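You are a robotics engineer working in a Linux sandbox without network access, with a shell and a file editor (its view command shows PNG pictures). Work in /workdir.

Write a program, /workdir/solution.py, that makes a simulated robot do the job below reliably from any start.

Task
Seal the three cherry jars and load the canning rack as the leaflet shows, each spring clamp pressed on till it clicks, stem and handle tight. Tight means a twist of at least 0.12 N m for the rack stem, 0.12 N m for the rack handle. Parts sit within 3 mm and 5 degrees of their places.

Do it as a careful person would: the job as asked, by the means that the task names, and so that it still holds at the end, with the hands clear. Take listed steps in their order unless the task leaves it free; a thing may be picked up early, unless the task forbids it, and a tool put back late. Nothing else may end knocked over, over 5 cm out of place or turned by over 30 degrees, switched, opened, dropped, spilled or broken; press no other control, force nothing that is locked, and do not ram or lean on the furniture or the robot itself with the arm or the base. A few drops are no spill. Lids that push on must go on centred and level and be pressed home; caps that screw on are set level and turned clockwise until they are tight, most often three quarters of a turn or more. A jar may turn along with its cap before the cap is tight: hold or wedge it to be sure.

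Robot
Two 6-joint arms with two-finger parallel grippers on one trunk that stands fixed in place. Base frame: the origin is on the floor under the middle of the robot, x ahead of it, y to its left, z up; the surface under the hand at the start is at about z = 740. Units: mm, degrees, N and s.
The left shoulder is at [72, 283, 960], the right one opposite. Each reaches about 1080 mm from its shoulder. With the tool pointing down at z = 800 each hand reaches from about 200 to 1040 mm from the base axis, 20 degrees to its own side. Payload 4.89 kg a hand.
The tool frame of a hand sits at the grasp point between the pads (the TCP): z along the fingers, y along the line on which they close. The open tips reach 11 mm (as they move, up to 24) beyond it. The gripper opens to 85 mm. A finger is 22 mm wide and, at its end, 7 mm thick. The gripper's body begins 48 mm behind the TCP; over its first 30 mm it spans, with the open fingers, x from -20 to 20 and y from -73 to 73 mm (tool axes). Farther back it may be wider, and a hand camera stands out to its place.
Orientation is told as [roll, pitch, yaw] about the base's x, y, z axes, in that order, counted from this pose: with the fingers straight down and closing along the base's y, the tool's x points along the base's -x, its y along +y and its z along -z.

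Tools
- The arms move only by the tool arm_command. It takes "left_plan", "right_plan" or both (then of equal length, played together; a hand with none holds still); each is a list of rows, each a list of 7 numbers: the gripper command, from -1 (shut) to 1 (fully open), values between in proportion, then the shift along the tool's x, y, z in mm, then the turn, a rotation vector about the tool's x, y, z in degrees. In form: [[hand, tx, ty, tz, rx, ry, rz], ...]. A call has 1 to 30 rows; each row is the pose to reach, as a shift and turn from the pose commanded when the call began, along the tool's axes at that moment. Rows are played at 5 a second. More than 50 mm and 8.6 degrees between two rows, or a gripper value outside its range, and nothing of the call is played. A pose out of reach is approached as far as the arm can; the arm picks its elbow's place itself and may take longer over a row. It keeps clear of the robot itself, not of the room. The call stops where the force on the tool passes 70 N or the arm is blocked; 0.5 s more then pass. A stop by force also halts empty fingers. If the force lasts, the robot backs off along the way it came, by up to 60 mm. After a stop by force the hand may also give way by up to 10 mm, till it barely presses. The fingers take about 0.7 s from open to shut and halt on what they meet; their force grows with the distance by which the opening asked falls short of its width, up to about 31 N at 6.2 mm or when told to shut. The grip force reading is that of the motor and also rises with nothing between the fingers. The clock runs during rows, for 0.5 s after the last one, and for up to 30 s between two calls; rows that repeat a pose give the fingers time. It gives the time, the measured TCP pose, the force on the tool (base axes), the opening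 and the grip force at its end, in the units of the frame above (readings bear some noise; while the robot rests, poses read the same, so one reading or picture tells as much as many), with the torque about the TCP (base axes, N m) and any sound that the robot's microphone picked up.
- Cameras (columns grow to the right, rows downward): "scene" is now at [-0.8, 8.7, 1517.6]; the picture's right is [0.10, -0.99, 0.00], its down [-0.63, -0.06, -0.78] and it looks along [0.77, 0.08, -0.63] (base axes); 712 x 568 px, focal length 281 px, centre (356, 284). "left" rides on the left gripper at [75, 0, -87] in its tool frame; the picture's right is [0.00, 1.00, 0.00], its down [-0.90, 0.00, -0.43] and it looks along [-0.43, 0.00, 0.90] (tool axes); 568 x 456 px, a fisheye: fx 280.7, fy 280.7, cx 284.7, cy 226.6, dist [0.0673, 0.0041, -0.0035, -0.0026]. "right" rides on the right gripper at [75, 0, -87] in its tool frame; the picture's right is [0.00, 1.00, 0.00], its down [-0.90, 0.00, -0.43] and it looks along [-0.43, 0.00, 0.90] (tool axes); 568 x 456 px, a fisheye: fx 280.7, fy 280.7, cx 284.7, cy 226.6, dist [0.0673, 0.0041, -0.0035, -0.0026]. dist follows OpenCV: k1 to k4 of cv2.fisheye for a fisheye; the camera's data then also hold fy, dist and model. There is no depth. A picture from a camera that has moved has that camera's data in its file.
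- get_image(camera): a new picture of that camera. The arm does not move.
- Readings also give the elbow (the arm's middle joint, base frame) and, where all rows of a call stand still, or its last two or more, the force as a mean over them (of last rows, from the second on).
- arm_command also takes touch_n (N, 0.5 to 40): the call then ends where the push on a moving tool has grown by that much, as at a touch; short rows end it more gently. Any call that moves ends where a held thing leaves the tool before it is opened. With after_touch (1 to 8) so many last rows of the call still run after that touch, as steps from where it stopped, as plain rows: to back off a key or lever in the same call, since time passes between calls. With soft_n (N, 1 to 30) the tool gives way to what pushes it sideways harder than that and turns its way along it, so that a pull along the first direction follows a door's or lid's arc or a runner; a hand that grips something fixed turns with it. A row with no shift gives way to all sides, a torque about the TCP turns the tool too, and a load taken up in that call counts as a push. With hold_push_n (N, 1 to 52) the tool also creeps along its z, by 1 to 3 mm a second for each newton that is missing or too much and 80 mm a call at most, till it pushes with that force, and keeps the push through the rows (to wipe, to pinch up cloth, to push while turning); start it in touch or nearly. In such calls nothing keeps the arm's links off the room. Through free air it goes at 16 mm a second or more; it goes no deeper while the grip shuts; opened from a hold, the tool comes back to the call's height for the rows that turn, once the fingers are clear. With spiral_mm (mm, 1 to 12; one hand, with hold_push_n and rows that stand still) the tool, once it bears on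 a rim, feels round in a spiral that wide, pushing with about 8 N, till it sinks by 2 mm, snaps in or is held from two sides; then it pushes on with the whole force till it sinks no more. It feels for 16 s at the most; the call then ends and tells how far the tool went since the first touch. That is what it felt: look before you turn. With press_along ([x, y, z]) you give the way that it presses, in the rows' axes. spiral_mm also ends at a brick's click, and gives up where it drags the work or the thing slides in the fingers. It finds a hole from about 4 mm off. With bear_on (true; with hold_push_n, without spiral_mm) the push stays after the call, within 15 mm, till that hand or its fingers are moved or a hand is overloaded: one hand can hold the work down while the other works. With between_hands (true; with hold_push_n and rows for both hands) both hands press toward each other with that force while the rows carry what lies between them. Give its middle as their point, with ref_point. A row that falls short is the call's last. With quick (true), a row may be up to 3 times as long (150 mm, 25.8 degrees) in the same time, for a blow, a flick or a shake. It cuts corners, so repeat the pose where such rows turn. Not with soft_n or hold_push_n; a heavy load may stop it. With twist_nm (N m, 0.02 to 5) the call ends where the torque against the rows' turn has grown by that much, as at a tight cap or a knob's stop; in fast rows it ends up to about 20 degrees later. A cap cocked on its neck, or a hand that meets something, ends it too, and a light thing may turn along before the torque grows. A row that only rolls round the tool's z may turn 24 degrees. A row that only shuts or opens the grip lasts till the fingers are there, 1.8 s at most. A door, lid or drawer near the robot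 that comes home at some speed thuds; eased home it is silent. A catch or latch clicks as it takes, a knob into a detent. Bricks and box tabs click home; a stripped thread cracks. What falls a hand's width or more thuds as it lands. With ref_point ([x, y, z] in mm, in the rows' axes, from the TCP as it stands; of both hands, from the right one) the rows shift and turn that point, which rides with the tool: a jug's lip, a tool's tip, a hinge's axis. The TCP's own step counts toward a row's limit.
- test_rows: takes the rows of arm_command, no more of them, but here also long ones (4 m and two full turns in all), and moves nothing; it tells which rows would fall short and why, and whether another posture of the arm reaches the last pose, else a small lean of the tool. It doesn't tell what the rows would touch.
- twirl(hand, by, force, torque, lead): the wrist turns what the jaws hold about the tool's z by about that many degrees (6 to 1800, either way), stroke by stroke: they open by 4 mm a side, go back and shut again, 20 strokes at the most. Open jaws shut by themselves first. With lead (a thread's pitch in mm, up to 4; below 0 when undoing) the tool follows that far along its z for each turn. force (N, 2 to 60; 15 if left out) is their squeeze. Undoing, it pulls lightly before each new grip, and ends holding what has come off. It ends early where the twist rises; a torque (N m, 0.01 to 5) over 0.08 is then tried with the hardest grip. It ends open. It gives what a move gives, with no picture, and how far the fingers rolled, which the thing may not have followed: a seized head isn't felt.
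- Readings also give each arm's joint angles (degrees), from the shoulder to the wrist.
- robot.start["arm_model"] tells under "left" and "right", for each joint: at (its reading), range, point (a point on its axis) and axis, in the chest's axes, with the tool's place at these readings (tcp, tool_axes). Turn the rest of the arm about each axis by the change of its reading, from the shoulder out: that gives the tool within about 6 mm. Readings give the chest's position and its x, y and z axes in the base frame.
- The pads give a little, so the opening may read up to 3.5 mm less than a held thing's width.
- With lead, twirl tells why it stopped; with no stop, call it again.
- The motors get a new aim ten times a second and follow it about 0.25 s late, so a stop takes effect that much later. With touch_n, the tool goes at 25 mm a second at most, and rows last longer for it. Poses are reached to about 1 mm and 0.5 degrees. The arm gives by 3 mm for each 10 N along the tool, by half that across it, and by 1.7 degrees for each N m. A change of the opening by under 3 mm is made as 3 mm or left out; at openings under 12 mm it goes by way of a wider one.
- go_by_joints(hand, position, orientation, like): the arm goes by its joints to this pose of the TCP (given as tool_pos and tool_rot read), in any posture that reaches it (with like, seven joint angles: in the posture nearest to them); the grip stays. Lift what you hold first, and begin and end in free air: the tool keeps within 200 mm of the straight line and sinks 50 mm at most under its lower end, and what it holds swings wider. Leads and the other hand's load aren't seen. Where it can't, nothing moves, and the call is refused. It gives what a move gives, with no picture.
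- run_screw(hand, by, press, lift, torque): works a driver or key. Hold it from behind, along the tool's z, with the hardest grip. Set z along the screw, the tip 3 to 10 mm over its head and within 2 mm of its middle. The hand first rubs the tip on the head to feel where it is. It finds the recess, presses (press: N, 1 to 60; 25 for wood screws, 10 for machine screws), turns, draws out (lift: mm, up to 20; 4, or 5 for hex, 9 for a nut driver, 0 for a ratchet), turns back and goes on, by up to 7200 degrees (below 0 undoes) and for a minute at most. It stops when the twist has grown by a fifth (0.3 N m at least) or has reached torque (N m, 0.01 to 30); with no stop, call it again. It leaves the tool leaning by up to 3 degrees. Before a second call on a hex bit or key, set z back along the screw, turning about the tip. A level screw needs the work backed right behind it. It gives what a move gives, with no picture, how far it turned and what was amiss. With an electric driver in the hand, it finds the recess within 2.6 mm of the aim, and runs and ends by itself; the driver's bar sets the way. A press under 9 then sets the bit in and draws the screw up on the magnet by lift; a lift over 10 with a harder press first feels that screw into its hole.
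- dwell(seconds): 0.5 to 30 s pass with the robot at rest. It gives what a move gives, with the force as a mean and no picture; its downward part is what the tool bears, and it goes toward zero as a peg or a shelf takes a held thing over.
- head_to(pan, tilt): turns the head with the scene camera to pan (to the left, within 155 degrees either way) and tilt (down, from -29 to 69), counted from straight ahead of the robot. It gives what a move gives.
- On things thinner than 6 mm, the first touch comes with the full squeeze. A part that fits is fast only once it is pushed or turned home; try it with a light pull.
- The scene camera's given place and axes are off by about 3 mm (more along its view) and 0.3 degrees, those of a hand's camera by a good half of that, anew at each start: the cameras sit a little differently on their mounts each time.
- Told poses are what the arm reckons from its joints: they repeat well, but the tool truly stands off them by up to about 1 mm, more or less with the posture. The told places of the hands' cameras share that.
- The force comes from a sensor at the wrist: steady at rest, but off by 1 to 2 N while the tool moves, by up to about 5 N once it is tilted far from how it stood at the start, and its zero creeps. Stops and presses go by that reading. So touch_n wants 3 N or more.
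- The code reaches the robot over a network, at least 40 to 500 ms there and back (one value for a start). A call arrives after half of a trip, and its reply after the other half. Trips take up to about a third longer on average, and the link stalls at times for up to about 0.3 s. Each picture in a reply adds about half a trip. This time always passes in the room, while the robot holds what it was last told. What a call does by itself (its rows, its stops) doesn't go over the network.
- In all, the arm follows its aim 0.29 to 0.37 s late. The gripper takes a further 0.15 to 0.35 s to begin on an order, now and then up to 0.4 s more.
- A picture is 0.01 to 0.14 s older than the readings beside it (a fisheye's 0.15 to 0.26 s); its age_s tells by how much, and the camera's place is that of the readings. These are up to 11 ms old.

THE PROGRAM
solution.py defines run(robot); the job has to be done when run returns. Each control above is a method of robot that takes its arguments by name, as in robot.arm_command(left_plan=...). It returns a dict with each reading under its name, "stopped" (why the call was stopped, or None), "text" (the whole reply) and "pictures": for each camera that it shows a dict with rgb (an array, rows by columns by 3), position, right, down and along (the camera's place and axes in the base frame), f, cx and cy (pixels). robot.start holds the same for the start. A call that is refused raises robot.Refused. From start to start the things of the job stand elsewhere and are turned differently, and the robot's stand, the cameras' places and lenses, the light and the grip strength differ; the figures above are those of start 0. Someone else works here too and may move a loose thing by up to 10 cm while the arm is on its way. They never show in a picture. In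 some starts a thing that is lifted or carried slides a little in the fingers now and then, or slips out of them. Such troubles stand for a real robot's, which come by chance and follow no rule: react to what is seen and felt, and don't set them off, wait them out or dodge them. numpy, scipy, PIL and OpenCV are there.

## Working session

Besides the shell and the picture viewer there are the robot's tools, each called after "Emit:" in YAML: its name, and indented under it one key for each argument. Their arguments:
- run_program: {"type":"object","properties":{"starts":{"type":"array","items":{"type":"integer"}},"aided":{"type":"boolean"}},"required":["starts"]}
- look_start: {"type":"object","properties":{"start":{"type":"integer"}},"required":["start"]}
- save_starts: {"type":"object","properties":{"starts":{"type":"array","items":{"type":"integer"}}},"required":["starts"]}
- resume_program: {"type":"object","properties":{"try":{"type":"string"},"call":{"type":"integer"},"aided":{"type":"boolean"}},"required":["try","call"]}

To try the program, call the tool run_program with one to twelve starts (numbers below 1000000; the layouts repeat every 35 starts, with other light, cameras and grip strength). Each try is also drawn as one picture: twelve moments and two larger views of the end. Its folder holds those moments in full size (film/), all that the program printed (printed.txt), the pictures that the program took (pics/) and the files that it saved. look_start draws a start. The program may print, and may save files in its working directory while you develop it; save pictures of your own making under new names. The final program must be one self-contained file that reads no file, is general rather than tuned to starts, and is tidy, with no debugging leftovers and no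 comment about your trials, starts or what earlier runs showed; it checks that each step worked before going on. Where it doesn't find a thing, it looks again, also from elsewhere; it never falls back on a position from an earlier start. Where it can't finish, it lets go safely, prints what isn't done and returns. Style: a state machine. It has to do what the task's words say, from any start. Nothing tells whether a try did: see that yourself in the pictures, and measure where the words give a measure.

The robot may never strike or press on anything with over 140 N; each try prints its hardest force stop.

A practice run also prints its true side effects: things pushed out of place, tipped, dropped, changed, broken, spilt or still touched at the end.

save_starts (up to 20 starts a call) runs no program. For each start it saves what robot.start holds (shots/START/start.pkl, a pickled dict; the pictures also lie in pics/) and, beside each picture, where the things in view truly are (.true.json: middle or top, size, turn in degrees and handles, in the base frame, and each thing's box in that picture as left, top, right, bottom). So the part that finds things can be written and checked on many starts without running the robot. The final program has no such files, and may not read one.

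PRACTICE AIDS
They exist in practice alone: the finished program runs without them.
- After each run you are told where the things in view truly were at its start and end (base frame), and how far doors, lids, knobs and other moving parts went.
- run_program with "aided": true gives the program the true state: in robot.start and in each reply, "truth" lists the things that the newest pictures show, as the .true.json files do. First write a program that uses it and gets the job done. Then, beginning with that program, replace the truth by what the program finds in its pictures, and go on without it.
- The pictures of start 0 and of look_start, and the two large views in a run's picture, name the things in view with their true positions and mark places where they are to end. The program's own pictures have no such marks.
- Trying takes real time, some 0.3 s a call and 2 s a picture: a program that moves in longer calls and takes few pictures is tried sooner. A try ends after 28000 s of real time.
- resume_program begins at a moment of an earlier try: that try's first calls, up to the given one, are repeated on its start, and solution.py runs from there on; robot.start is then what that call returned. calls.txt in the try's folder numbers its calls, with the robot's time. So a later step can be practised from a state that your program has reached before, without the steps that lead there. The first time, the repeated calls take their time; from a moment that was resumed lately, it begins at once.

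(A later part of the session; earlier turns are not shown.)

```bash
cd /workdir; cat > tab.py <<'E'
import json,pickle,sys
for s in range(35):
    seen={}
    for c in ['scene','left','right']:
        for t in json.load(open(f'shots/{s}/pics/000_{c}.true.json'))['things']:
            seen[(t['name'],tuple(t['centre']))]=t
    d=pickle.load(open(f'shots/{s}/start.pkl','rb'))
    print('==',s,d['left_tool_pos'],d['right_tool_pos'],d['chest position'],d['head pan, tilt'])
    for nm in ['canning rack','cherry jar','rubber ring','glass lid','spring clamp','retainer wheel','rack stem','rack handle']:
        print('  ',nm[-6:], ' | '.join('%d,%d,%d y%d t%d'%(*t['centre'],t['yaw'],t['tilt']) for k,t in seen.items() if k[0]==nm))
    oth=set(k[0] for k in seen)-set(['canning rack','cherry jar','rubber ring','glass lid','spring clamp','retainer wheel','rack stem','rack handle'])
    if oth: print('OTHER',oth)
E
python3 tab.py
```

```text
== 0 [636.5, 336.1, 1023.3] [541.2, -293.5, 1022.3] [0.0, -0.1, 960.0] [5.8, 39.1]
   g rack 864,11,752 y154 t0
   ry jar 754,498,767 y176 t88 | 875,390,785 y-90 t0 | 1011,426,785 y-114 t0
   r ring 771,305,757 y-180 t0 | 871,305,757 y-180 t0 | 971,305,757 y-180 t0
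   ss lid 786,190,753 y-147 t0 | 875,217,753 y-90 t0 | 955,214,753 y-18 t0
    clamp 756,-211,768 y-88 t0 | 950,-409,755 y94 t90 | 1001,-414,754 y-71 t91
    wheel 793,-338,754 y-88 t0
   k stem 966,-205,802 y-88 t0
   handle 938,-260,764 y24 t0
== 1 [563.3, 285.3, 1029.4] [654.2, -293.9, 1034.5] [0.0, -0.1, 959.9] [-4.8, 38.5]
   g rack 781,13,752 y-106 t0
   ry jar 678,419,785 y79 t0 | 788,390,785 y38 t0 | 950,493,767 y7 t88
   r ring 721,305,757 y180 t0 | 821,305,757 y180 t0 | 921,305,757 y180 t0
   ss lid 725,217,753 y-90 t0 | 825,217,753 y-90 t0 | 910,212,753 y51 t0
    clamp 706,-231,755 y3 t90 | 959,-344,755 y116 t90 | 836,-146,751 y133 t91
    wheel 742,-336,754 y-63 t0
   k stem 925,-210,802 y-90 t0
   handle 875,-288,764 y-20 t0
== 2 [538.4, 156.5, 1060.6] [537.1, -258.0, 1068.2] [-0.1, 0.0, 959.9] [-1.9, 44.0]
   g rack 834,-64,752 y-98 t0
   ry jar 737,145,785 y176 t0 | 822,377,785 y-90 t0 | 990,365,782 y-40 t15
   r ring 721,255,757 y180 t0 | 821,255,757 y180 t0 | 921,255,757 y180 t0
   ss lid 596,302,745 y-84 t0 | 825,167,753 y-90 t0 | 925,114,751 y170 t12
    clamp 756,-258,755 y-106 t90 | 840,-354,755 y160 t90 | 979,-350,754 y-138 t81
    wheel 701,-388,754 y-96 t0
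   k stem 925,-260,802 y-90 t0
   handle 932,-457,764 y-5 t0
== 3 [612.3, 236.1, 1069.2] [664.1, -293.0, 1042.9] [-0.1, -0.1, 960.1] [-1.9, 45.1]
   g rack 838,-50,752 y-72 t0
   ry jar 584,364,777 y-172 t0 | 848,337,785 y-171 t0 | 960,344,785 y50 t0
   r ring 721,255,757 y180 t0 | 821,255,757 y180 t0 | 921,255,757 y180 t0
   ss lid 725,167,753 y-90 t0 | 811,129,753 y62 t0 | 928,130,753 y-13 t0
    clamp 639,-318,747 y168 t90 | 799,-279,766 y102 t0 | 925,-313,755 y158 t90
    wheel 723,-449,754 y106 t0
   k stem 925,-260,802 y-90 t0
   handle 911,-209,764 y4 t0
== 4 [596.3, 291.1, 982.6] [525.2, -195.7, 1048.9] [-0.0, 0.0, 959.9] [12.0, 34.7]
   g rack 826,13,752 y11 t0
   ry jar 531,371,777 y87 t0 | 806,416,785 y27 t0 | 925,390,785 y-90 t0
   r ring 721,305,757 y180 t0 | 821,305,757 y180 t0 | 921,305,757 y180 t0
   ss lid 734,187,753 y-37 t0 | 828,183,753 y-27 t0 | 925,217,753 y-90 t0
    clamp 697,-176,755 y-159 t90 | 770,-210,768 y-90 t0 | 982,-320,752 y92 t109
    wheel 754,-329,754 y89 t0
   k stem 925,-210,802 y-90 t0
   handle 955,-431,757 y-159 t60
== 5 [617.0, 385.0, 1083.1] [560.8, -218.6, 1033.6] [-0.1, -0.0, 960.1] [11.2, 40.5]
   g rack 885,99,752 y4 t0
   ry jar 618,464,777 y-130 t0 | 845,534,785 y-72 t0 | 1038,514,782 y-93 t16
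   r ring 771,405,757 y180 t0 | 871,405,757 y180 t0 | 971,405,757 y180 t0
   ss lid 775,317,753 y-90 t0 | 887,280,753 y-116 t0 | 975,317,753 y-90 t0
    clamp 803,-156,755 y1 t90 | 919,-183,755 y-60 t90 | 831,-55,754 y127 t91
    wheel 764,-276,754 y135 t0
   k stem 975,-110,802 y-90 t0
   handle 988,-306,764 y131 t0
== 6 [573.6, 282.4, 1015.7] [549.8, -260.1, 1016.4] [0.1, 0.0, 960.0] [5.2, 43.5]
   g rack 827,24,752 y-98 t0
   ry jar 700,451,785 y-128 t0 | 823,431,785 y-90 t0 | 960,469,785 y3 t0
   r ring 719,346,757 y180 t0 | 819,346,757 y180 t0 | 919,346,757 y180 t0
   ss lid 723,258,753 y-90 t0 | 809,231,753 y-149 t0 | 907,221,753 y54 t0
    clamp 715,-160,768 y-90 t0 | 770,-160,768 y-90 t0 | 910,-225,755 y-29 t90
    wheel 764,-345,754 y81 t0
   k stem 925,-160,802 y-90 t0
   handle 912,-317,764 y31 t0
== 7 [509.0, 234.0, 1063.7] [597.0, -183.8, 1070.3] [0.0, -0.2, 960.1] [1.8, 43.5]
   g rack 776,59,752 y81 t0
   ry jar 691,468,785 y115 t0 | 791,468,785 y25 t0 | 892,429,785 y-94 t0
   r ring 721,355,757 y180 t0 | 821,355,757 y180 t0 | 921,355,757 y180 t0
   ss lid 730,238,753 y-141 t0 | 820,230,753 y160 t0 | 921,220,752 y167 t15
    clamp 698,-93,755 y19 t90 | 867,-195,755 y81 t90 | 884,-103,755 y34 t90
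    wheel 701,-328,754 y-130 t0
   k stem 916,-158,802 y-98 t0
   handle 931,-301,764 y-145 t0
== 8 [533.9, 288.3, 1038.2] [625.0, -225.1, 1026.7] [0.1, 0.1, 960.2] [6.2, 47.4]
   g rack 822,42,752 y77 t0
   ry jar 597,390,777 y-46 t0 | 789,443,785 y78 t0 | 964,469,785 y-112 t0
   r ring 721,355,757 y180 t0 | 821,355,757 y180 t0 | 921,355,757 y180 t0
   ss lid 623,477,745 y-96 t0 | 810,215,751 y-144 t13 | 933,228,753 y119 t0
    clamp 714,-128,755 y146 t90 | 856,-349,755 y-104 t90 | 863,-235,755 y96 t90
    wheel 700,-330,754 y97 t0
   k stem 925,-160,802 y-90 t0
   handle 883,-107,764 y-167 t0
== 9 [663.3, 307.5, 1083.0] [563.3, -281.2, 1012.4] [-0.1, 0.1, 960.1] [-2.6, 41.8]
   g rack 840,-40,752 y-166 t0
   ry jar 712,344,785 y-74 t0 | 810,372,785 y-111 t0 | 918,402,781 y66 t14
   r ring 721,255,757 y180 t0 | 821,255,757 y180 t0 | 921,255,757 y180 t0
   ss lid 725,167,753 y-90 t0 | 825,167,753 y-90 t0 | 918,145,753 y63 t0
    clamp 710,-208,768 y-53 t5 | 946,-365,755 y127 t90 | 819,-205,755 y179 t90
    wheel 735,-372,754 y27 t0
   k stem 917,-243,802 y-91 t0
   handle 962,-297,764 y-67 t0
== 10 [616.7, 275.3, 1087.0] [623.4, -197.8, 1041.7] [-0.1, 0.1, 960.1] [1.3, 44.5]
   g rack 785,-1,752 y-60 t0
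   ry jar 597,362,777 y123 t0 | 807,497,767 y-3 t88 | 893,495,767 y10 t88
   r ring 721,305,757 y180 t0 | 821,305,757 y180 t0 | 921,305,757 y180 t0
   ss lid 725,217,753 y-90 t0 | 825,217,753 y-90 t0 | 925,217,753 y-90 t0
    clamp 706,-207,768 y86 t0 | 858,-211,755 y92 t90 | 919,-387,755 y-27 t90
    wheel 732,-392,754 y-81 t0
   k stem 925,-210,802 y-90 t0
   handle 870,-293,764 y70 t0
== 11 [494.2, 264.5, 1065.5] [542.2, -141.8, 1031.0] [-0.1, -0.2, 959.9] [8.6, 43.3]
   g rack 816,100,752 y9 t0
   ry jar 588,449,777 y-150 t0 | 858,487,785 y83 t0 | 983,525,785 y-97 t0
   r ring 771,405,757 y180 t0 | 871,405,757 y180 t0 | 971,405,757 y180 t0
   ss lid 775,317,753 y-90 t0 | 875,317,753 y-90 t0 | 975,317,753 y-90 t0
    clamp 747,-136,755 y172 t90 | 1011,-190,755 y144 t90 | 954,-293,755 y178 t90
    wheel 812,-222,754 y-91 t0
   k stem 973,-94,802 y-91 t0
   handle 924,-230,764 y-112 t0
== 12 [674.7, 302.9, 1014.0] [522.4, -203.0, 1007.0] [-0.1, 0.1, 960.1] [3.6, 43.5]
   g rack 844,69,752 y-94 t0
   ry jar 708,479,785 y78 t0 | 825,440,785 y-90 t0 | 951,448,785 y58 t0
   r ring 721,355,757 y180 t0 | 821,355,757 y180 t0 | 921,355,757 y180 t0
   ss lid 725,267,753 y-90 t0 | 825,267,753 y-90 t0 | 925,267,753 y-90 t0
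    clamp 756,-264,755 y4 t90 | 918,-231,755 y176 t90 | 872,-109,755 y-57 t90
    wheel 726,-357,754 y-81 t7
   k stem 923,-154,802 y-92 t0
   handle 916,-354,764 y-82 t0
== 13 [523.1, 387.4, 1057.2] [614.2, -195.8, 1043.0] [-0.2, 0.1, 959.9] [1.7, 46.2]
   g rack 793,112,752 y9 t0
   ry jar 507,379,777 y-164 t0 | 783,509,785 y2 t0 | 911,529,785 y54 t0
   r ring 721,405,757 y180 t0 | 821,405,757 y180 t0 | 921,405,757 y180 t0
   ss lid 749,308,753 y-180 t0 | 825,317,753 y-90 t0 | 898,320,753 y-92 t0
    clamp 727,-194,755 y-75 t90 | 828,-139,755 y-17 t90 | 872,-51,753 y122 t91
    wheel 748,-324,753 y174 t7
   k stem 925,-110,802 y-90 t0
   handle 876,-220,764 y174 t0
== 14 [512.4, 227.1, 1021.1] [522.0, -205.0, 1052.6] [-0.3, 0.0, 959.9] [1.7, 43.3]
   g rack 813,69,752 y-81 t0
   ry jar 733,456,785 y90 t0 | 825,440,785 y-90 t0 | 944,481,785 y111 t0
   r ring 721,355,757 y180 t0 | 821,355,757 y180 t0 | 921,355,757 y180 t0
   ss lid 745,230,753 y-163 t0 | 825,267,753 y-90 t0 | 925,267,753 y-90 t0
    clamp 725,-203,755 y40 t90 | 773,-112,755 y169 t90 | 978,-333,754 y176 t91
    wheel 702,-360,754 y-165 t0
   k stem 925,-160,802 y-90 t0
   handle 845,-336,764 y-157 t0
== 15 [632.4, 429.3, 992.8] [654.6, -165.9, 996.6] [0.1, 0.0, 960.1] [9.3, 46.0]
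   g rack 816,164,752 y-92 t0
   ry jar 558,513,777 y-66 t0 | 815,558,785 y90 t0 | 902,543,785 y-99 t0
   r ring 671,455,757 y180 t0 | 771,455,757 y180 t0 | 871,455,757 y180 t0
   ss lid 691,323,753 y-26 t17 | 775,367,753 y-90 t0 | 875,367,753 y-90 t0
    clamp 685,2,753 y180 t111 | 818,-31,755 y69 t90 | 773,-117,755 y32 t90
    wheel 697,-248,754 y-58 t0
   k stem 875,-60,802 y-90 t0
   handle 842,-215,764 y135 t0
== 16 [566.7, 308.3, 990.1] [535.0, -277.5, 1043.9] [0.1, 0.2, 959.9] [0.3, 38.2]
   g rack 818,-10,752 y-22 t0
   ry jar 727,422,785 y-105 t0 | 825,390,785 y-90 t0 | 925,390,785 y-90 t0
   r ring 721,305,757 y180 t0 | 821,305,757 y180 t0 | 921,305,757 y180 t0
   ss lid 740,172,753 y-37 t16 | 825,217,753 y-90 t0 | 938,209,753 y12 t0
    clamp 715,-210,768 y-90 t0 | 770,-210,768 y-90 t0 | 954,-347,755 y16 t90
    wheel 717,-401,754 y31 t0
   k stem 925,-210,802 y-90 t0
   handle 987,-290,757 y-112 t61
== 17 [630.1, 426.5, 1033.3] [551.3, -101.6, 1071.4] [0.0, -0.1, 960.1] [6.2, 38.7]
   g rack 738,173,752 y-158 t0
   ry jar 658,575,785 y-91 t0 | 775,540,785 y-90 t0 | 986,567,767 y-92 t88
   r ring 671,455,757 y180 t0 | 771,455,757 y180 t0 | 871,455,757 y180 t0
   ss lid 501,505,745 y170 t0 | 772,377,753 y108 t0 | 885,377,753 y-14 t0
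    clamp 671,-19,755 y146 t90 | 811,-69,755 y-96 t90 | 929,-133,753 y91 t112
    wheel 659,-232,754 y-27 t0
   k stem 875,-60,802 y-90 t0
   handle 828,-195,764 y109 t0
== 18 [719.6, 301.9, 994.6] [609.5, -217.2, 1033.3] [-0.0, -0.0, 960.1] [3.1, 43.6]
   g rack 820,55,752 y100 t0
   ry jar 703,435,785 y132 t0 | 791,431,785 y-82 t0 | 891,416,785 y-57 t0
   r ring 717,334,757 y-179 t0 | 817,336,757 y-179 t0 | 917,338,757 y-179 t0
   ss lid 740,220,753 y44 t0 | 839,252,753 y168 t0 | 923,250,753 y-89 t0
    clamp 709,-151,768 y-92 t0 | 928,-125,755 y-12 t90 | 910,-325,755 y-15 t90
    wheel 715,-285,754 y123 t0
   k stem 918,-159,802 y-92 t0
   handle 912,-214,764 y-151 t0
== 19 [515.6, 295.4, 1036.1] [542.2, -142.1, 1021.5] [0.1, 0.0, 959.9] [5.4, 43.9]
   g rack 806,57,752 y-94 t0
   ry jar 653,437,781 y-7 t11 | 831,460,785 y75 t0 | 949,446,785 y158 t0
   r ring 721,355,757 y180 t0 | 821,355,757 y180 t0 | 921,355,757 y180 t0
   ss lid 725,267,753 y-90 t0 | 822,245,753 y-173 t0 | 916,217,752 y-6 t13
    clamp 732,-98,753 y117 t91 | 819,-187,755 y-38 t90 | 826,-128,755 y164 t90
    wheel 731,-303,754 y-45 t0
   k stem 925,-160,802 y-90 t0
   handle 1052,-362,756 y-109 t180
== 20 [610.8, 477.0, 1045.7] [552.7, -93.2, 1037.2] [-0.1, -0.0, 960.0] [9.4, 50.6]
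   g rack 770,143,752 y-113 t0
   ry jar 634,539,785 y127 t0 | 742,549,785 y0 t0 | 896,597,782 y-132 t15
   r ring 665,455,757 y179 t0 | 765,453,757 y179 t0 | 865,451,757 y179 t0
   ss lid 668,367,753 y-91 t0 | 749,331,753 y-174 t0 | 834,333,753 y-39 t0
    clamp 650,-82,768 y110 t9 | 759,-116,755 y7 t90 | 865,-132,755 y63 t90
    wheel 694,-251,754 y107 t0
   k stem 875,-60,802 y-90 t0
   handle 823,-62,764 y-3 t0
== 21 [396.4, 596.4, 1008.5] [514.2, -298.5, 1062.3] [0.1, -0.1, 959.8] [-2.9, 44.8]
   g rack 799,-38,752 y101 t0
   ry jar 594,377,777 y-103 t0 | 834,364,785 y-31 t0 | 1035,357,767 y92 t88
   r ring 721,255,757 y-180 t0 | 821,255,757 y-180 t0 | 921,255,757 y-180 t0
   ss lid 736,126,753 y-4 t0 | 834,126,753 y22 t0 | 925,167,753 y-90 t0
    clamp 659,-310,751 y-143 t91 | 981,-300,751 y58 t91 | 873,-294,755 y53 t90
    wheel 730,-452,754 y162 t0
   k stem 925,-260,802 y-90 t0
   handle 868,-392,764 y103 t0
== 22 [556.1, 356.5, 1053.2] [552.1, -95.6, 985.9] [-0.3, -0.0, 960.1] [9.1, 47.2]
   g rack 720,134,752 y81 t0
   ry jar 459,480,777 y-44 t0 | 776,574,785 y75 t0 | 914,579,785 y-53 t0
   r ring 671,455,757 y180 t0 | 771,455,757 y180 t0 | 871,455,757 y180 t0
   ss lid 560,547,745 y-73 t0 | 793,317,752 y-27 t13 | 875,367,753 y-90 t0
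    clamp 682,-11,755 y149 t90 | 853,-133,755 y167 t90 | 781,-122,755 y-100 t90
    wheel 685,-218,754 y171 t0
   k stem 875,-60,802 y-90 t0
   handle 784,-280,757 y-87 t59
== 23 [589.9, 304.9, 1056.6] [553.8, -87.6, 1068.7] [0.2, 0.1, 960.0] [5.2, 42.8]
   g rack 833,126,752 y-13 t0
   ry jar 714,503,785 y157 t0 | 825,490,785 y-90 t0 | 908,523,785 y-29 t0
   r ring 721,405,757 y180 t0 | 821,405,757 y180 t0 | 921,405,757 y180 t0
   ss lid 725,317,753 y-90 t0 | 825,317,753 y-90 t0 | 898,325,753 y171 t0
    clamp 715,-87,755 y179 t90 | 840,-231,755 y27 t90 | 835,-302,755 y-8 t90
    wheel 716,-265,754 y177 t0
   k stem 925,-110,802 y-90 t0
   handle 882,-57,764 y-19 t0
== 24 [668.5, 396.8, 1062.8] [600.1, -175.4, 1060.9] [0.2, -0.0, 959.9] [1.6, 43.0]
   g rack 834,61,752 y-79 t0
   ry jar 726,483,785 y-31 t0 | 812,467,785 y-74 t0 | 973,503,781 y30 t14
   r ring 721,355,757 y180 t0 | 821,355,757 y180 t0 | 921,355,757 y180 t0
   ss lid 732,228,753 y45 t0 | 825,267,753 y-90 t0 | 925,267,753 y-90 t0
    clamp 761,-239,755 y36 t90 | 939,-271,755 y143 t90 | 879,-204,755 y-2 t90
    wheel 705,-347,754 y12 t0
   k stem 925,-160,802 y-90 t0
   handle 926,-84,757 y172 t60
== 25 [516.1, 294.5, 1050.1] [530.2, -180.9, 1017.4] [0.1, 0.2, 960.0] [3.0, 45.1]
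   g rack 793,69,752 y17 t0
   ry jar 601,438,777 y-97 t0 | 795,453,785 y58 t0 | 944,468,785 y-179 t0
   r ring 721,355,757 y180 t0 | 821,355,757 y180 t0 | 921,355,757 y180 t0
   ss lid 725,267,753 y-90 t0 | 825,267,753 y-90 t0 | 925,267,753 y-90 t0
    clamp 717,-112,755 y9 t90 | 860,-215,755 y19 t90 | 871,-140,755 y93 t90
    wheel 733,-337,754 y-96 t0
   k stem 925,-160,802 y-90 t0
   handle 952,-450,756 y42 t180
== 26 [551.9, 377.4, 1061.8] [666.2, -192.8, 991.4] [0.0, 0.0, 960.1] [7.4, 45.3]
   g rack 789,134,752 y-81 t0
   ry jar 659,527,785 y7 t0 | 748,543,785 y104 t0 | 869,550,785 y132 t0
   r ring 669,432,757 y180 t0 | 769,432,757 y180 t0 | 869,431,757 y180 t0
   ss lid 673,344,753 y-90 t0 | 777,324,753 y126 t0 | 873,343,753 y-90 t0
    clamp 593,-103,747 y-74 t90 | 720,-60,768 y-90 t0 | 789,-18,755 y-17 t90
    wheel 689,-249,754 y31 t0
   k stem 875,-60,802 y-90 t0
   handle 888,-233,764 y-35 t0
== 27 [518.1, 214.5, 1073.7] [518.6, -211.9, 1028.0] [0.2, 0.0, 960.0] [3.4, 48.1]
   g rack 881,47,752 y-95 t0
   ry jar 798,424,785 y8 t0 | 876,496,767 y-175 t88 | 967,423,785 y83 t0
   r ring 771,305,757 y180 t0 | 871,305,757 y180 t0 | 971,305,757 y180 t0
   ss lid 775,217,753 y-90 t0 | 875,217,753 y-90 t0 | 975,217,753 y-90 t0
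    clamp 765,-210,768 y-90 t0 | 886,-274,755 y-116 t90 | 860,-147,754 y-63 t91
    wheel 771,-354,754 y157 t0
   k stem 975,-210,802 y-90 t0
   handle 968,-412,764 y-178 t0
== 28 [655.4, 338.7, 999.3] [515.2, -219.7, 1044.8] [0.0, -0.0, 959.9] [8.7, 41.3]
   g rack 800,79,752 y-90 t0
   ry jar 655,460,781 y-130 t12 | 851,502,781 y126 t15 | 990,448,782 y152 t15
   r ring 721,355,757 y180 t0 | 821,355,757 y180 t0 | 921,355,757 y180 t0
   ss lid 725,267,753 y-90 t0 | 800,240,753 y-93 t0 | 925,267,753 y-90 t0
    clamp 704,-104,752 y-175 t97 | 820,-206,755 y150 t90 | 927,-240,755 y54 t90
    wheel 734,-308,754 y68 t0
   k stem 925,-160,802 y-90 t0
   handle 930,-333,764 y-30 t0
== 29 [556.3, 287.7, 1032.0] [554.7, -82.3, 991.5] [-0.1, 0.1, 959.9] [7.9, 39.7]
   g rack 869,172,752 y-169 t0
   ry jar 740,603,781 y71 t14 | 875,540,785 y-90 t0 | 1011,543,785 y90 t0
   r ring 771,455,757 y180 t0 | 871,455,757 y180 t0 | 971,455,757 y180 t0
   ss lid 775,367,753 y-90 t0 | 875,367,753 y-90 t0 | 975,367,753 y-90 t0
    clamp 754,-54,768 y-92 t0 | 884,-160,755 y69 t90 | 881,3,754 y78 t91
    wheel 767,-218,754 y-63 t0
   k stem 964,-60,802 y-92 t0
   handle 904,-258,764 y28 t0
== 30 [563.3, 338.7, 1025.5] [658.2, -294.8, 1024.6] [0.0, 0.0, 960.0] [9.0, 40.4]
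   g rack 841,75,752 y-88 t0
   ry jar 544,426,777 y-165 t0 | 826,464,785 y120 t0 | 939,503,781 y-105 t14
   r ring 721,355,757 y180 t0 | 821,355,757 y180 t0 | 921,355,757 y180 t0
   ss lid 723,226,753 y-116 t0 | 825,267,753 y-90 t0 | 915,273,753 y-42 t0
    clamp 702,-99,754 y-82 t91 | 892,-335,755 y-169 t90 | 962,-162,755 y-90 t90
    wheel 714,-292,754 y-71 t0
   k stem 925,-160,802 y-90 t0
   handle 902,-220,764 y-34 t0
== 31 [537.9, 292.5, 1076.3] [562.0, -212.1, 1012.1] [0.1, -0.0, 959.9] [1.3, 30.8]
   g rack 760,58,752 y-87 t0
   ry jar 744,461,785 y-41 t0 | 825,440,785 y-90 t0 | 987,493,782 y148 t16
   r ring 721,355,757 y180 t0 | 821,355,757 y180 t0 | 921,355,757 y180 t0
   ss lid 767,283,753 y174 t0 | 847,238,753 y-116 t0 | 933,232,753 y0 t0
    clamp 657,-216,753 y157 t91 | 905,-255,755 y-155 t90 | 806,-97,754 y84 t91
    wheel 722,-359,754 y-137 t0
   k stem 925,-160,802 y-90 t0
   handle 954,-347,764 y27 t0
== 32 [526.2, 298.3, 1052.8] [620.8, -192.3, 1013.8] [-0.0, 0.0, 959.8] [8.6, 43.9]
   g rack 790,148,752 y-122 t0
   ry jar 696,576,785 y36 t0 | 813,569,785 y88 t0 | 962,544,785 y-73 t0
   r ring 721,455,757 y180 t0 | 821,455,757 y180 t0 | 921,455,757 y180 t0
   ss lid 730,337,753 y39 t0 | 825,367,753 y-90 t0 | 925,367,753 y-90 t0
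    clamp 648,-112,747 y-72 t90 | 902,-116,755 y-44 t90 | 802,-38,766 y84 t0
    wheel 756,-259,754 y35 t0
   k stem 925,-60,802 y-90 t0
   handle 952,-242,764 y163 t0
== 33 [514.6, 222.4, 1036.0] [628.1, -245.5, 1060.4] [-0.1, -0.1, 960.0] [5.1, 44.6]
   g rack 796,22,752 y145 t0
   ry jar 748,501,767 y1 t88 | 836,407,785 y-119 t0 | 952,411,785 y-30 t0
   r ring 721,305,757 y180 t0 | 821,305,757 y180 t0 | 921,305,757 y180 t0
   ss lid 725,217,753 y-90 t0 | 825,217,753 y-90 t0 | 925,217,753 y-90 t0
    clamp 762,-231,755 y-175 t90 | 879,-357,755 y-63 t90 | 891,-242,755 y-29 t90
    wheel 733,-340,754 y-13 t0
   k stem 923,-186,802 y-91 t0
   handle 945,-330,764 y8 t0
== 34 [599.0, 306.7, 1003.5] [597.1, -183.1, 1014.1] [0.2, -0.2, 960.1] [3.0, 46.2]
   g rack 846,67,752 y-98 t0
   ry jar 529,274,777 y-100 t0 | 814,501,782 y-18 t16 | 930,551,767 y1 t88
   r ring 721,355,757 y180 t0 | 821,355,757 y180 t0 | 921,355,757 y180 t0
   ss lid 719,248,753 y-131 t0 | 817,252,753 y-7 t0 | 925,267,753 y-90 t0
    clamp 717,-111,754 y141 t81 | 825,-113,755 y2 t90 | 872,-238,755 y148 t90
    wheel 755,-334,754 y-85 t0
   k stem 925,-160,802 y-90 t0
   handle 936,-319,764 y-108 t0
```

```bash
mkdir -p /workdir/dev && cd /workdir && cat > dev/base0.py <<'E'
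import math, pickle, json
import numpy as np, cv2
from scipy.spatial.transform import Rotation as Rot
R0 = np.diag([-1.0, 1.0, -1.0])
def rpy(r,p,y): return Rot.from_euler('xyz',[r,p,y],degrees=True).as_matrix()@R0
def to_rpy(R): return Rot.from_matrix(R@R0).as_euler('xyz',degrees=True)
class Arm:
    def __init__(s,robot,side):
        s.robot=robot; s.side=side; s.grip=1.0; s.read(robot.start)
        s.grip=min(1,s.opening/42.5-1)
    def read(s,r):
        s.r=r; s.p=np.array(r[s.side+'_tool_pos']); s.R=rpy(*r[s.side+'_tool_rot']); s.opening=r[s.side+'_opening']
        s.f=np.array(r[s.side+'_contact_force'])
    def rows(s,p,R,step=45,astep=8):
        d=s.R.T@(np.array(p,float)-s.p); w=Rot.from_matrix(s.R.T@R).as_rotvec(degrees=True)
        n=max(1,int(math.ceil(max(np.linalg.norm(d)/step,np.linalg.norm(w)/astep))))
        return [[float(s.grip),*map(float,d*k/n),*map(float,w*k/n)] for k in range(1,n+1)]
    def move(s,p=None,R=None,grip=None,step=45,astep=8,**kw):
        if grip is not None: s.grip=grip
        p=s.p if p is None else p; R=s.R if R is None else R
        while True:
            rows=s.rows(p,R,step,astep)
            r=s.robot.arm_command(**{s.side+'_plan':rows[:30]},**kw); s.read(r)
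            if len(rows)<=30 or r['stopped']: return r
    def pic(s):
        return s.robot.get_image(camera=s.side)['pictures'][s.side]
E
cat dev/base0.py > solution.py; cat >> solution.py <<'E'
def run(robot):
    L=Arm(robot,'left'); Rr=Arm(robot,'right')
    r=Rr.move([800,-100,950],rpy(0,-45,0)); print(r['text']); print(r.keys(), r['pictures'].keys())
    r=Rr.move([920,0,950],rpy(0,-65,0)); print(r['text']); p=Rr.pic()
    r=Rr.move([1000,70,960],rpy(0,-70,0));  print(r['text']); Rr.pic()
    r=Rr.move([1000,-70,960],rpy(0,-70,0));  Rr.pic()
    r=Rr.move([1000,-70,880],rpy(0,-70,0));  Rr.pic()
    r=Rr.move([1000,70,880],rpy(0,-70,0));  Rr.pic()
    Rr.move([800,0,950],rpy(0,-45,0))
    Rr.move([870,10,880],rpy(0,0,0)); Rr.pic()
    Rr.move([760,-210,850],rpy(0,0,0)); Rr.pic()
    Rr.move([790,-338,830],rpy(0,0,0)); Rr.pic()
    Rr.move([960,-400,830],rpy(0,0,0)); Rr.pic()
    Rr.move([930,-260,900],rpy(0,0,0)); Rr.pic()
    Rr.move([900,-230,860],rpy(0,-45,0)); Rr.pic()
    L.move([770,305,820],rpy(0,0,0)); L.pic()
    L.move([780,190,820],rpy(0,0,0)); L.pic()
    L.move([754,498,860],rpy(0,0,0)); L.pic()
    L.move([875,390,870],rpy(0,0,0)); L.pic()
    r=robot.get_image(camera='scene'); print(r['text'], r.keys())
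E
python3 - <<'E'
import json,numpy as np
c=json.load(open('/workdir/start0/pics/000_scene.json'))
for u,v in [(336,272),(433,274),(338,205),(432,207)]:
    d=np.array(c['along'])+np.array(c['right'])*(u-c['cx'])/c['f']+np.array(c['down'])*(v-c['cy'])/c['f']
    p=np.array(c['position']); print(p+d*(740-p[2])/d[2], p+d*(1070-p[0])/d[0])
E
```

```text
[1027.67789177  206.26701699  740.        ] [1070.          214.39694641  708.00157629]
[1057.4908438  -238.15693201  740.        ] [1070.        -241.0748179  730.8086516]
[1770.16236798  309.89217534  740.        ] [1070.          190.81374063 1047.42960279]
[1801.34503517 -312.20570917  740.        ] [1070.         -181.97601479 1055.56500074]
```

```bash
cd /workdir && sed -i 's/\[1000,70,960\]/[980,90,1000]/; s/\[1000,-70,960\]/[980,-110,1000]/; s/\[1000,-70,880\],rpy(0,-70,0)/[980,-110,900],rpy(0,-50,0)/; s/\[1000,70,880\],rpy(0,-70,0)/[980,90,900],rpy(0,-50,0)/' solution.py
```

```text
(no output)
```

Emit:
run_program:
  starts: [0]
  aided: true

```text
start 0: the program ran to its end; ended at 49 s after 33 calls; force stops 0; side effects: none; picture: runs/004_start0/film.png
truly, at the start (base frame, mm): canning rack middle [864.0, 11.0, 752.0], turned 154.0 degrees; cherry jar middle [754.0, 498.0, 767.0], turned 176.0 degrees; rubber ring middle [771.0, 305.0, 757.0], turned -180.0 degrees; glass lid middle [786.0, 190.0, 753.0], turned -147.0 degrees; cherry jar middle [875.0, 390.0, 785.0], turned -90.0 degrees; rubber ring middle [871.0, 305.0, 757.0], turned -180.0 degrees; glass lid middle [875.0, 217.0, 753.0], turned -90.0 degrees; cherry jar middle [1011.0, 426.0, 785.0], turned -114.0 degrees; rubber ring middle [971.0, 305.0, 757.0], turned -180.0 degrees; glass lid middle [955.0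, 214.0, 753.0], turned -18.0 degrees; retainer wheel middle [793.0, -338.0, 754.0], turned -88.0 degrees; spring clamp middle [756.0, -211.0, 768.0], turned -88.0 degrees; spring clamp middle [950.0, -409.0, 755.0], turned 94.0 degrees; spring clamp middle [1001.0, -414.0, 754.0], turned -71.0 degrees; rack stem middle [966.0, -205.0, 802.0], turned -88.0 degrees; rack handle middle [938.0, -260.0, 764.0], turned 24.0 degrees
truly, at the end (base frame, mm): canning rack middle [864.0, 11.0, 752.0], turned 154.0 degrees; cherry jar middle [754.0, 498.0, 767.0], turned 176.0 degrees; rubber ring middle [771.0, 305.0, 757.0], turned -180.0 degrees; glass lid middle [786.0, 190.0, 753.0], turned -147.0 degrees; cherry jar middle [875.0, 390.0, 785.0], turned -90.0 degrees; rubber ring middle [871.0, 305.0, 757.0], turned -180.0 degrees; glass lid middle [875.0, 217.0, 753.0], turned -90.0 degrees; cherry jar middle [1011.0, 426.0, 785.0], turned -114.0 degrees; rubber ring middle [971.0, 305.0, 757.0], turned -180.0 degrees; glass lid middle [955.0, 214.0, 753.0], turned -18.0 degrees; retainer wheel middle [793.0, -338.0, 754.0], turned -88.0 degrees; spring clamp middle [756.0, -211.0, 768.0], turned -88.0 degrees; spring clamp middle [950.0, -409.0, 755.0], turned 94.0 degrees; spring clamp middle [1001.0, -414.0, 754.0], turned -71.0 degrees; rack stem middle [966.0, -205.0, 802.0], turned -88.0 degrees; rack handle middle [938.0, -260.0, 764.0], turned 24.0 degrees
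, 0.7, 0.3]
right_moment: [-0.08, 0.15, -0.05]
right_opening: 85.1
right_finger_force: 0.0
right_joint angles: [17.5, 37.6, 0.0, 90.9, 172.1, 102.4, 12.7]
right_elbow: [305.0, -335.1, 1297.1]
right joints allow a turn about the tool's z of: [160.0, -180.0]
chest position: [0.0, -0.1, 960.0]
chest axes: [[1.0, 0.0001, 0.0], [-0.0001, 1.0, 0.0], [0.0, 0.0, 1.0]]
head pan, tilt: [5.8, 39.1]
dict_keys(['stopped', 'text', 'time', 'left_tool_pos', 'left_tool_rot', 'left_contact_force', 'left_moment', 'left_opening', 'left_finger_force', 'left_joint angles', 'left_elbow', 'right_tool_pos', 'right_tool_rot', 'right_contact_force', 'right_moment', 'right_opening', 'right_finger_force', 'right_joint angles', 'right_elbow', "right joints allow a turn about the tool's z of", 'chest position', 'chest axes', 'head pan, tilt', 'truth', 'pictures']) dict_keys([])
time: 4.4
left_tool_pos: [636.5, 336.3, 1023.5]
left_tool_rot: [0.0, 0.0, 0.1]
left_contact_force: [-0.1, -0.8, -0.1]
left_moment: [0.14, -0.03, 0.0]
left_opening: 85.1
left_finger_force: 0.0
left_joint angles: [-5.1, 12.3, 0.0, 94.0, 106.3, 90.0, -5.0]
left_elbow: [150.0, 421.0, 1374.9]
right_tool_pos: [919.9, 0.6, 950.3]
right_tool_rot: [-0.3, -65.0, 0.3]
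right_contact_force: [1.5, 1.2, -0.2]
right_moment: [-0.08, 0.06, -0.12]
right_opening: 85.1
right_finger_force: 0.0
right_joint angles: [23.2, 61.2, 0.0, 59.6, 184.0, 110.9, 10.1]
right_elbow: [400.2, -266.8, 1164.0]
right joints allow a turn about the tool's z of: [160.0, -180.0]
chest position: [0.1, -0.1, 960.0]
chest axes: [[1.0, 0.0001, 0.0], [-0.0001, 1.0, 0.0001], [0.0, -0.0001, 1.0]]
head pan, tilt: [5.8, 39.1]
time: 6.6
left_tool_pos: [636.4, 336.5, 1023.4]
left_tool_rot: [0.0, 0.0, 0.0]
left_contact_force: [0.2, 0.0, -0.4]
left_moment: [0.01, 0.03, 0.01]
left_opening: 85.1
left_finger_force: 0.1
left_joint angles: [-5.1, 12.2, 0.0, 94.0, 106.3, 90.0, -5.0]
left_elbow: [150.0, 421.0, 1374.9]
right_tool_pos: [979.3, 90.5, 1000.3]
right_tool_rot: [-0.4, -70.1, 0.2]
right_contact_force: [3.0, 2.0, 0.0]
right_moment: [-0.06, 0.12, -0.23]
right_opening: 85.1
right_finger_force: 0.1
right_joint angles: [27.5, 81.9, 0.0, 12.5, 162.1, 115.9, 10.0]
right_elbow: [429.9, -220.0, 1020.2]
right joints allow a turn about the tool's z of: [160.0, -180.0]
chest position: [0.1, 0.0, 960.0]
chest axes: [[1.0, 0.0001, -0.0001], [-0.0001, 1.0, -0.0001], [0.0001, 0.0001, 1.0]]
head pan, tilt: [5.8, 39.1]
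taken dict_keys(['stopped', 'text', 'taken', 'truth', 'pictures'])
```

```bash
cd /workdir; ls runs/004_start0 runs/004_start0/*/; cat runs/004_start0/calls.txt | cut -c1-200 | head -40
```

```text
runs/004_start0:
calls.txt
film
film.png
pics
printed.txt
solution.py

runs/004_start0/film/:
00_0s.png
01_7s.png
02_12s.png
03_18s.png
04_24s.png
05_29s.png
06_29s.png
07_35s.png
08_41s.png
09_48s.png
10_49s.png
11_49s.png

runs/004_start0/pics/:
000_left.json
000_left.png
000_right.json
000_right.png
000_scene.json
000_scene.png
003_right.json
003_right.png
006_right.json
006_right.png
008_right.json
008_right.png
010_right.json
010_right.png
013_right.json
013_right.png
017_right.json
017_right.png
020_right.json
020_right.png
022_right.json
022_right.png
024_right.json
024_right.png
027_right.json
027_right.png
030_right.json
030_right.png
032_left.json
032_left.png
035_left.json
035_left.png
037_left.json
037_left.png
040_left.json
040_left.png
041_scene.json
041_scene.png
1 2.5 s arm_command
2 4.4 s arm_command
3 4.7 s get_image
4 6.6 s arm_command
5 7.0 s get_image
6 9.3 s arm_command
7 9.7 s get_image
8 11.4 s arm_command
9 11.8 s get_image
10 14.9 s arm_command
11 15.2 s get_image
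12 18.5 s arm_command
13 20.7 s arm_command
14 21.0 s get_image
15 23.5 s arm_command
16 23.9 s get_image
17 25.6 s arm_command
18 26.0 s get_image
19 28.2 s arm_command
20 28.6 s get_image
21 31.4 s arm_command
22 31.7 s get_image
23 35.0 s arm_command
24 35.3 s get_image
25 37.7 s arm_command
26 38.1 s get_image
27 40.7 s arm_command
28 41.1 s get_image
29 44.5 s arm_command
30 44.9 s get_image
31 47.7 s arm_command
32 48.1 s get_image
33 48.6 s get_image
```

View /workdir/runs/004_start0/film.png

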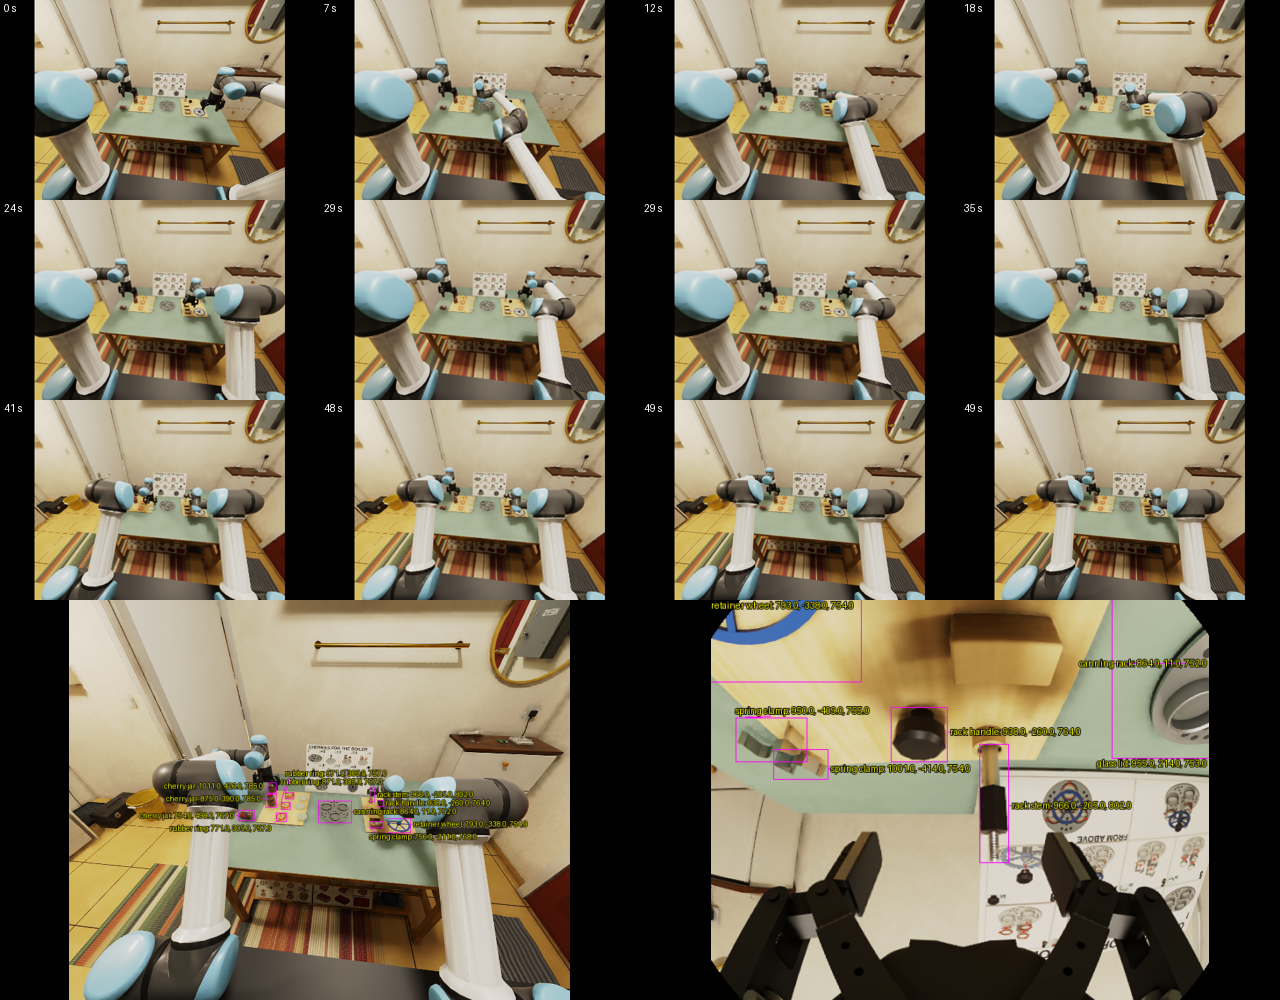

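```bash
cd /workdir; mkdir -p v; cat > dev/mont.py <<'E'
import sys,cv2,numpy as np
# usage: mont.py out cols scale rot files...
out,cols,sc,rot=sys.argv[1],int(sys.argv[2]),float(sys.argv[3]),int(sys.argv[4])
ims=[]
for f in sys.argv[5:]:
    crop=None
    if '@' in f: f,c=f.split('@'); crop=list(map(int,c.split(',')))
    im=cv2.imread(f)
    if crop: im=im[crop[1]:crop[3],crop[0]:crop[2]]
    if rot: im=im[::-1,::-1]
    im=cv2.resize(im,None,fx=sc,fy=sc,interpolation=cv2.INTER_CUBIC if sc>1 else cv2.INTER_AREA)
    cv2.putText(im,f.split('/')[-1][:-4],(3,14),0,0.45,(255,0,255),1)
    ims.append(im)
h=max(i.shape[0] for i in ims); w=max(i.shape[1] for i in ims)
rows=(len(ims)+cols-1)//cols
M=np.zeros((rows*h,cols*w,3),np.uint8)
for k,i in enumerate(ims): M[k//cols*h:k//cols*h+i.shape[0],k%cols*w:k%cols*w+i.shape[1]]=i
cv2.imwrite(out,M)
E
P=runs/004_start0/pics; python3 dev/mont.py v/a.png 2 1.3 1 $P/006_right.png $P/008_right.png $P/010_right.png $P/013_right.png
```

```text
(no output)
```

View /workdir/v/a.png

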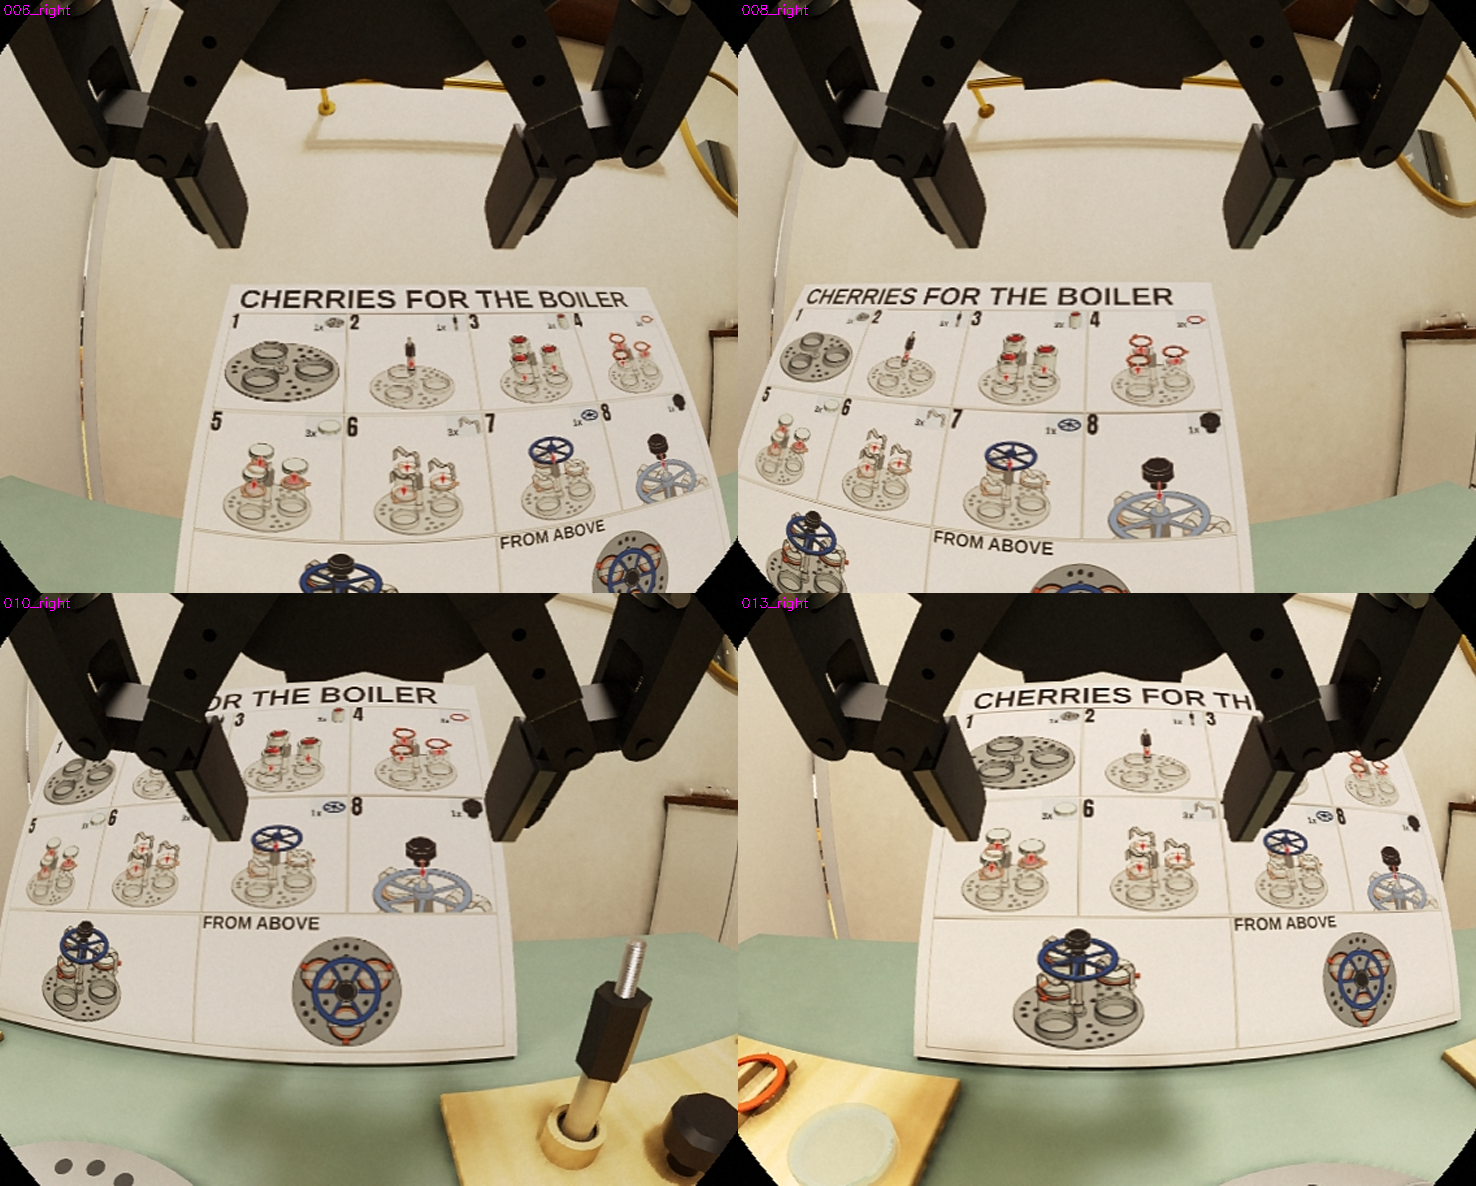

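```bash
cd /workdir; P=runs/004_start0/pics; python3 dev/mont.py v/a.png 3 1.1 0 $P/017_right.png $P/020_right.png $P/022_right.png $P/024_right.png $P/027_right.png $P/032_left.png $P/035_left.png $P/037_left.png $P/040_left.png
```

```text
(no output)
```

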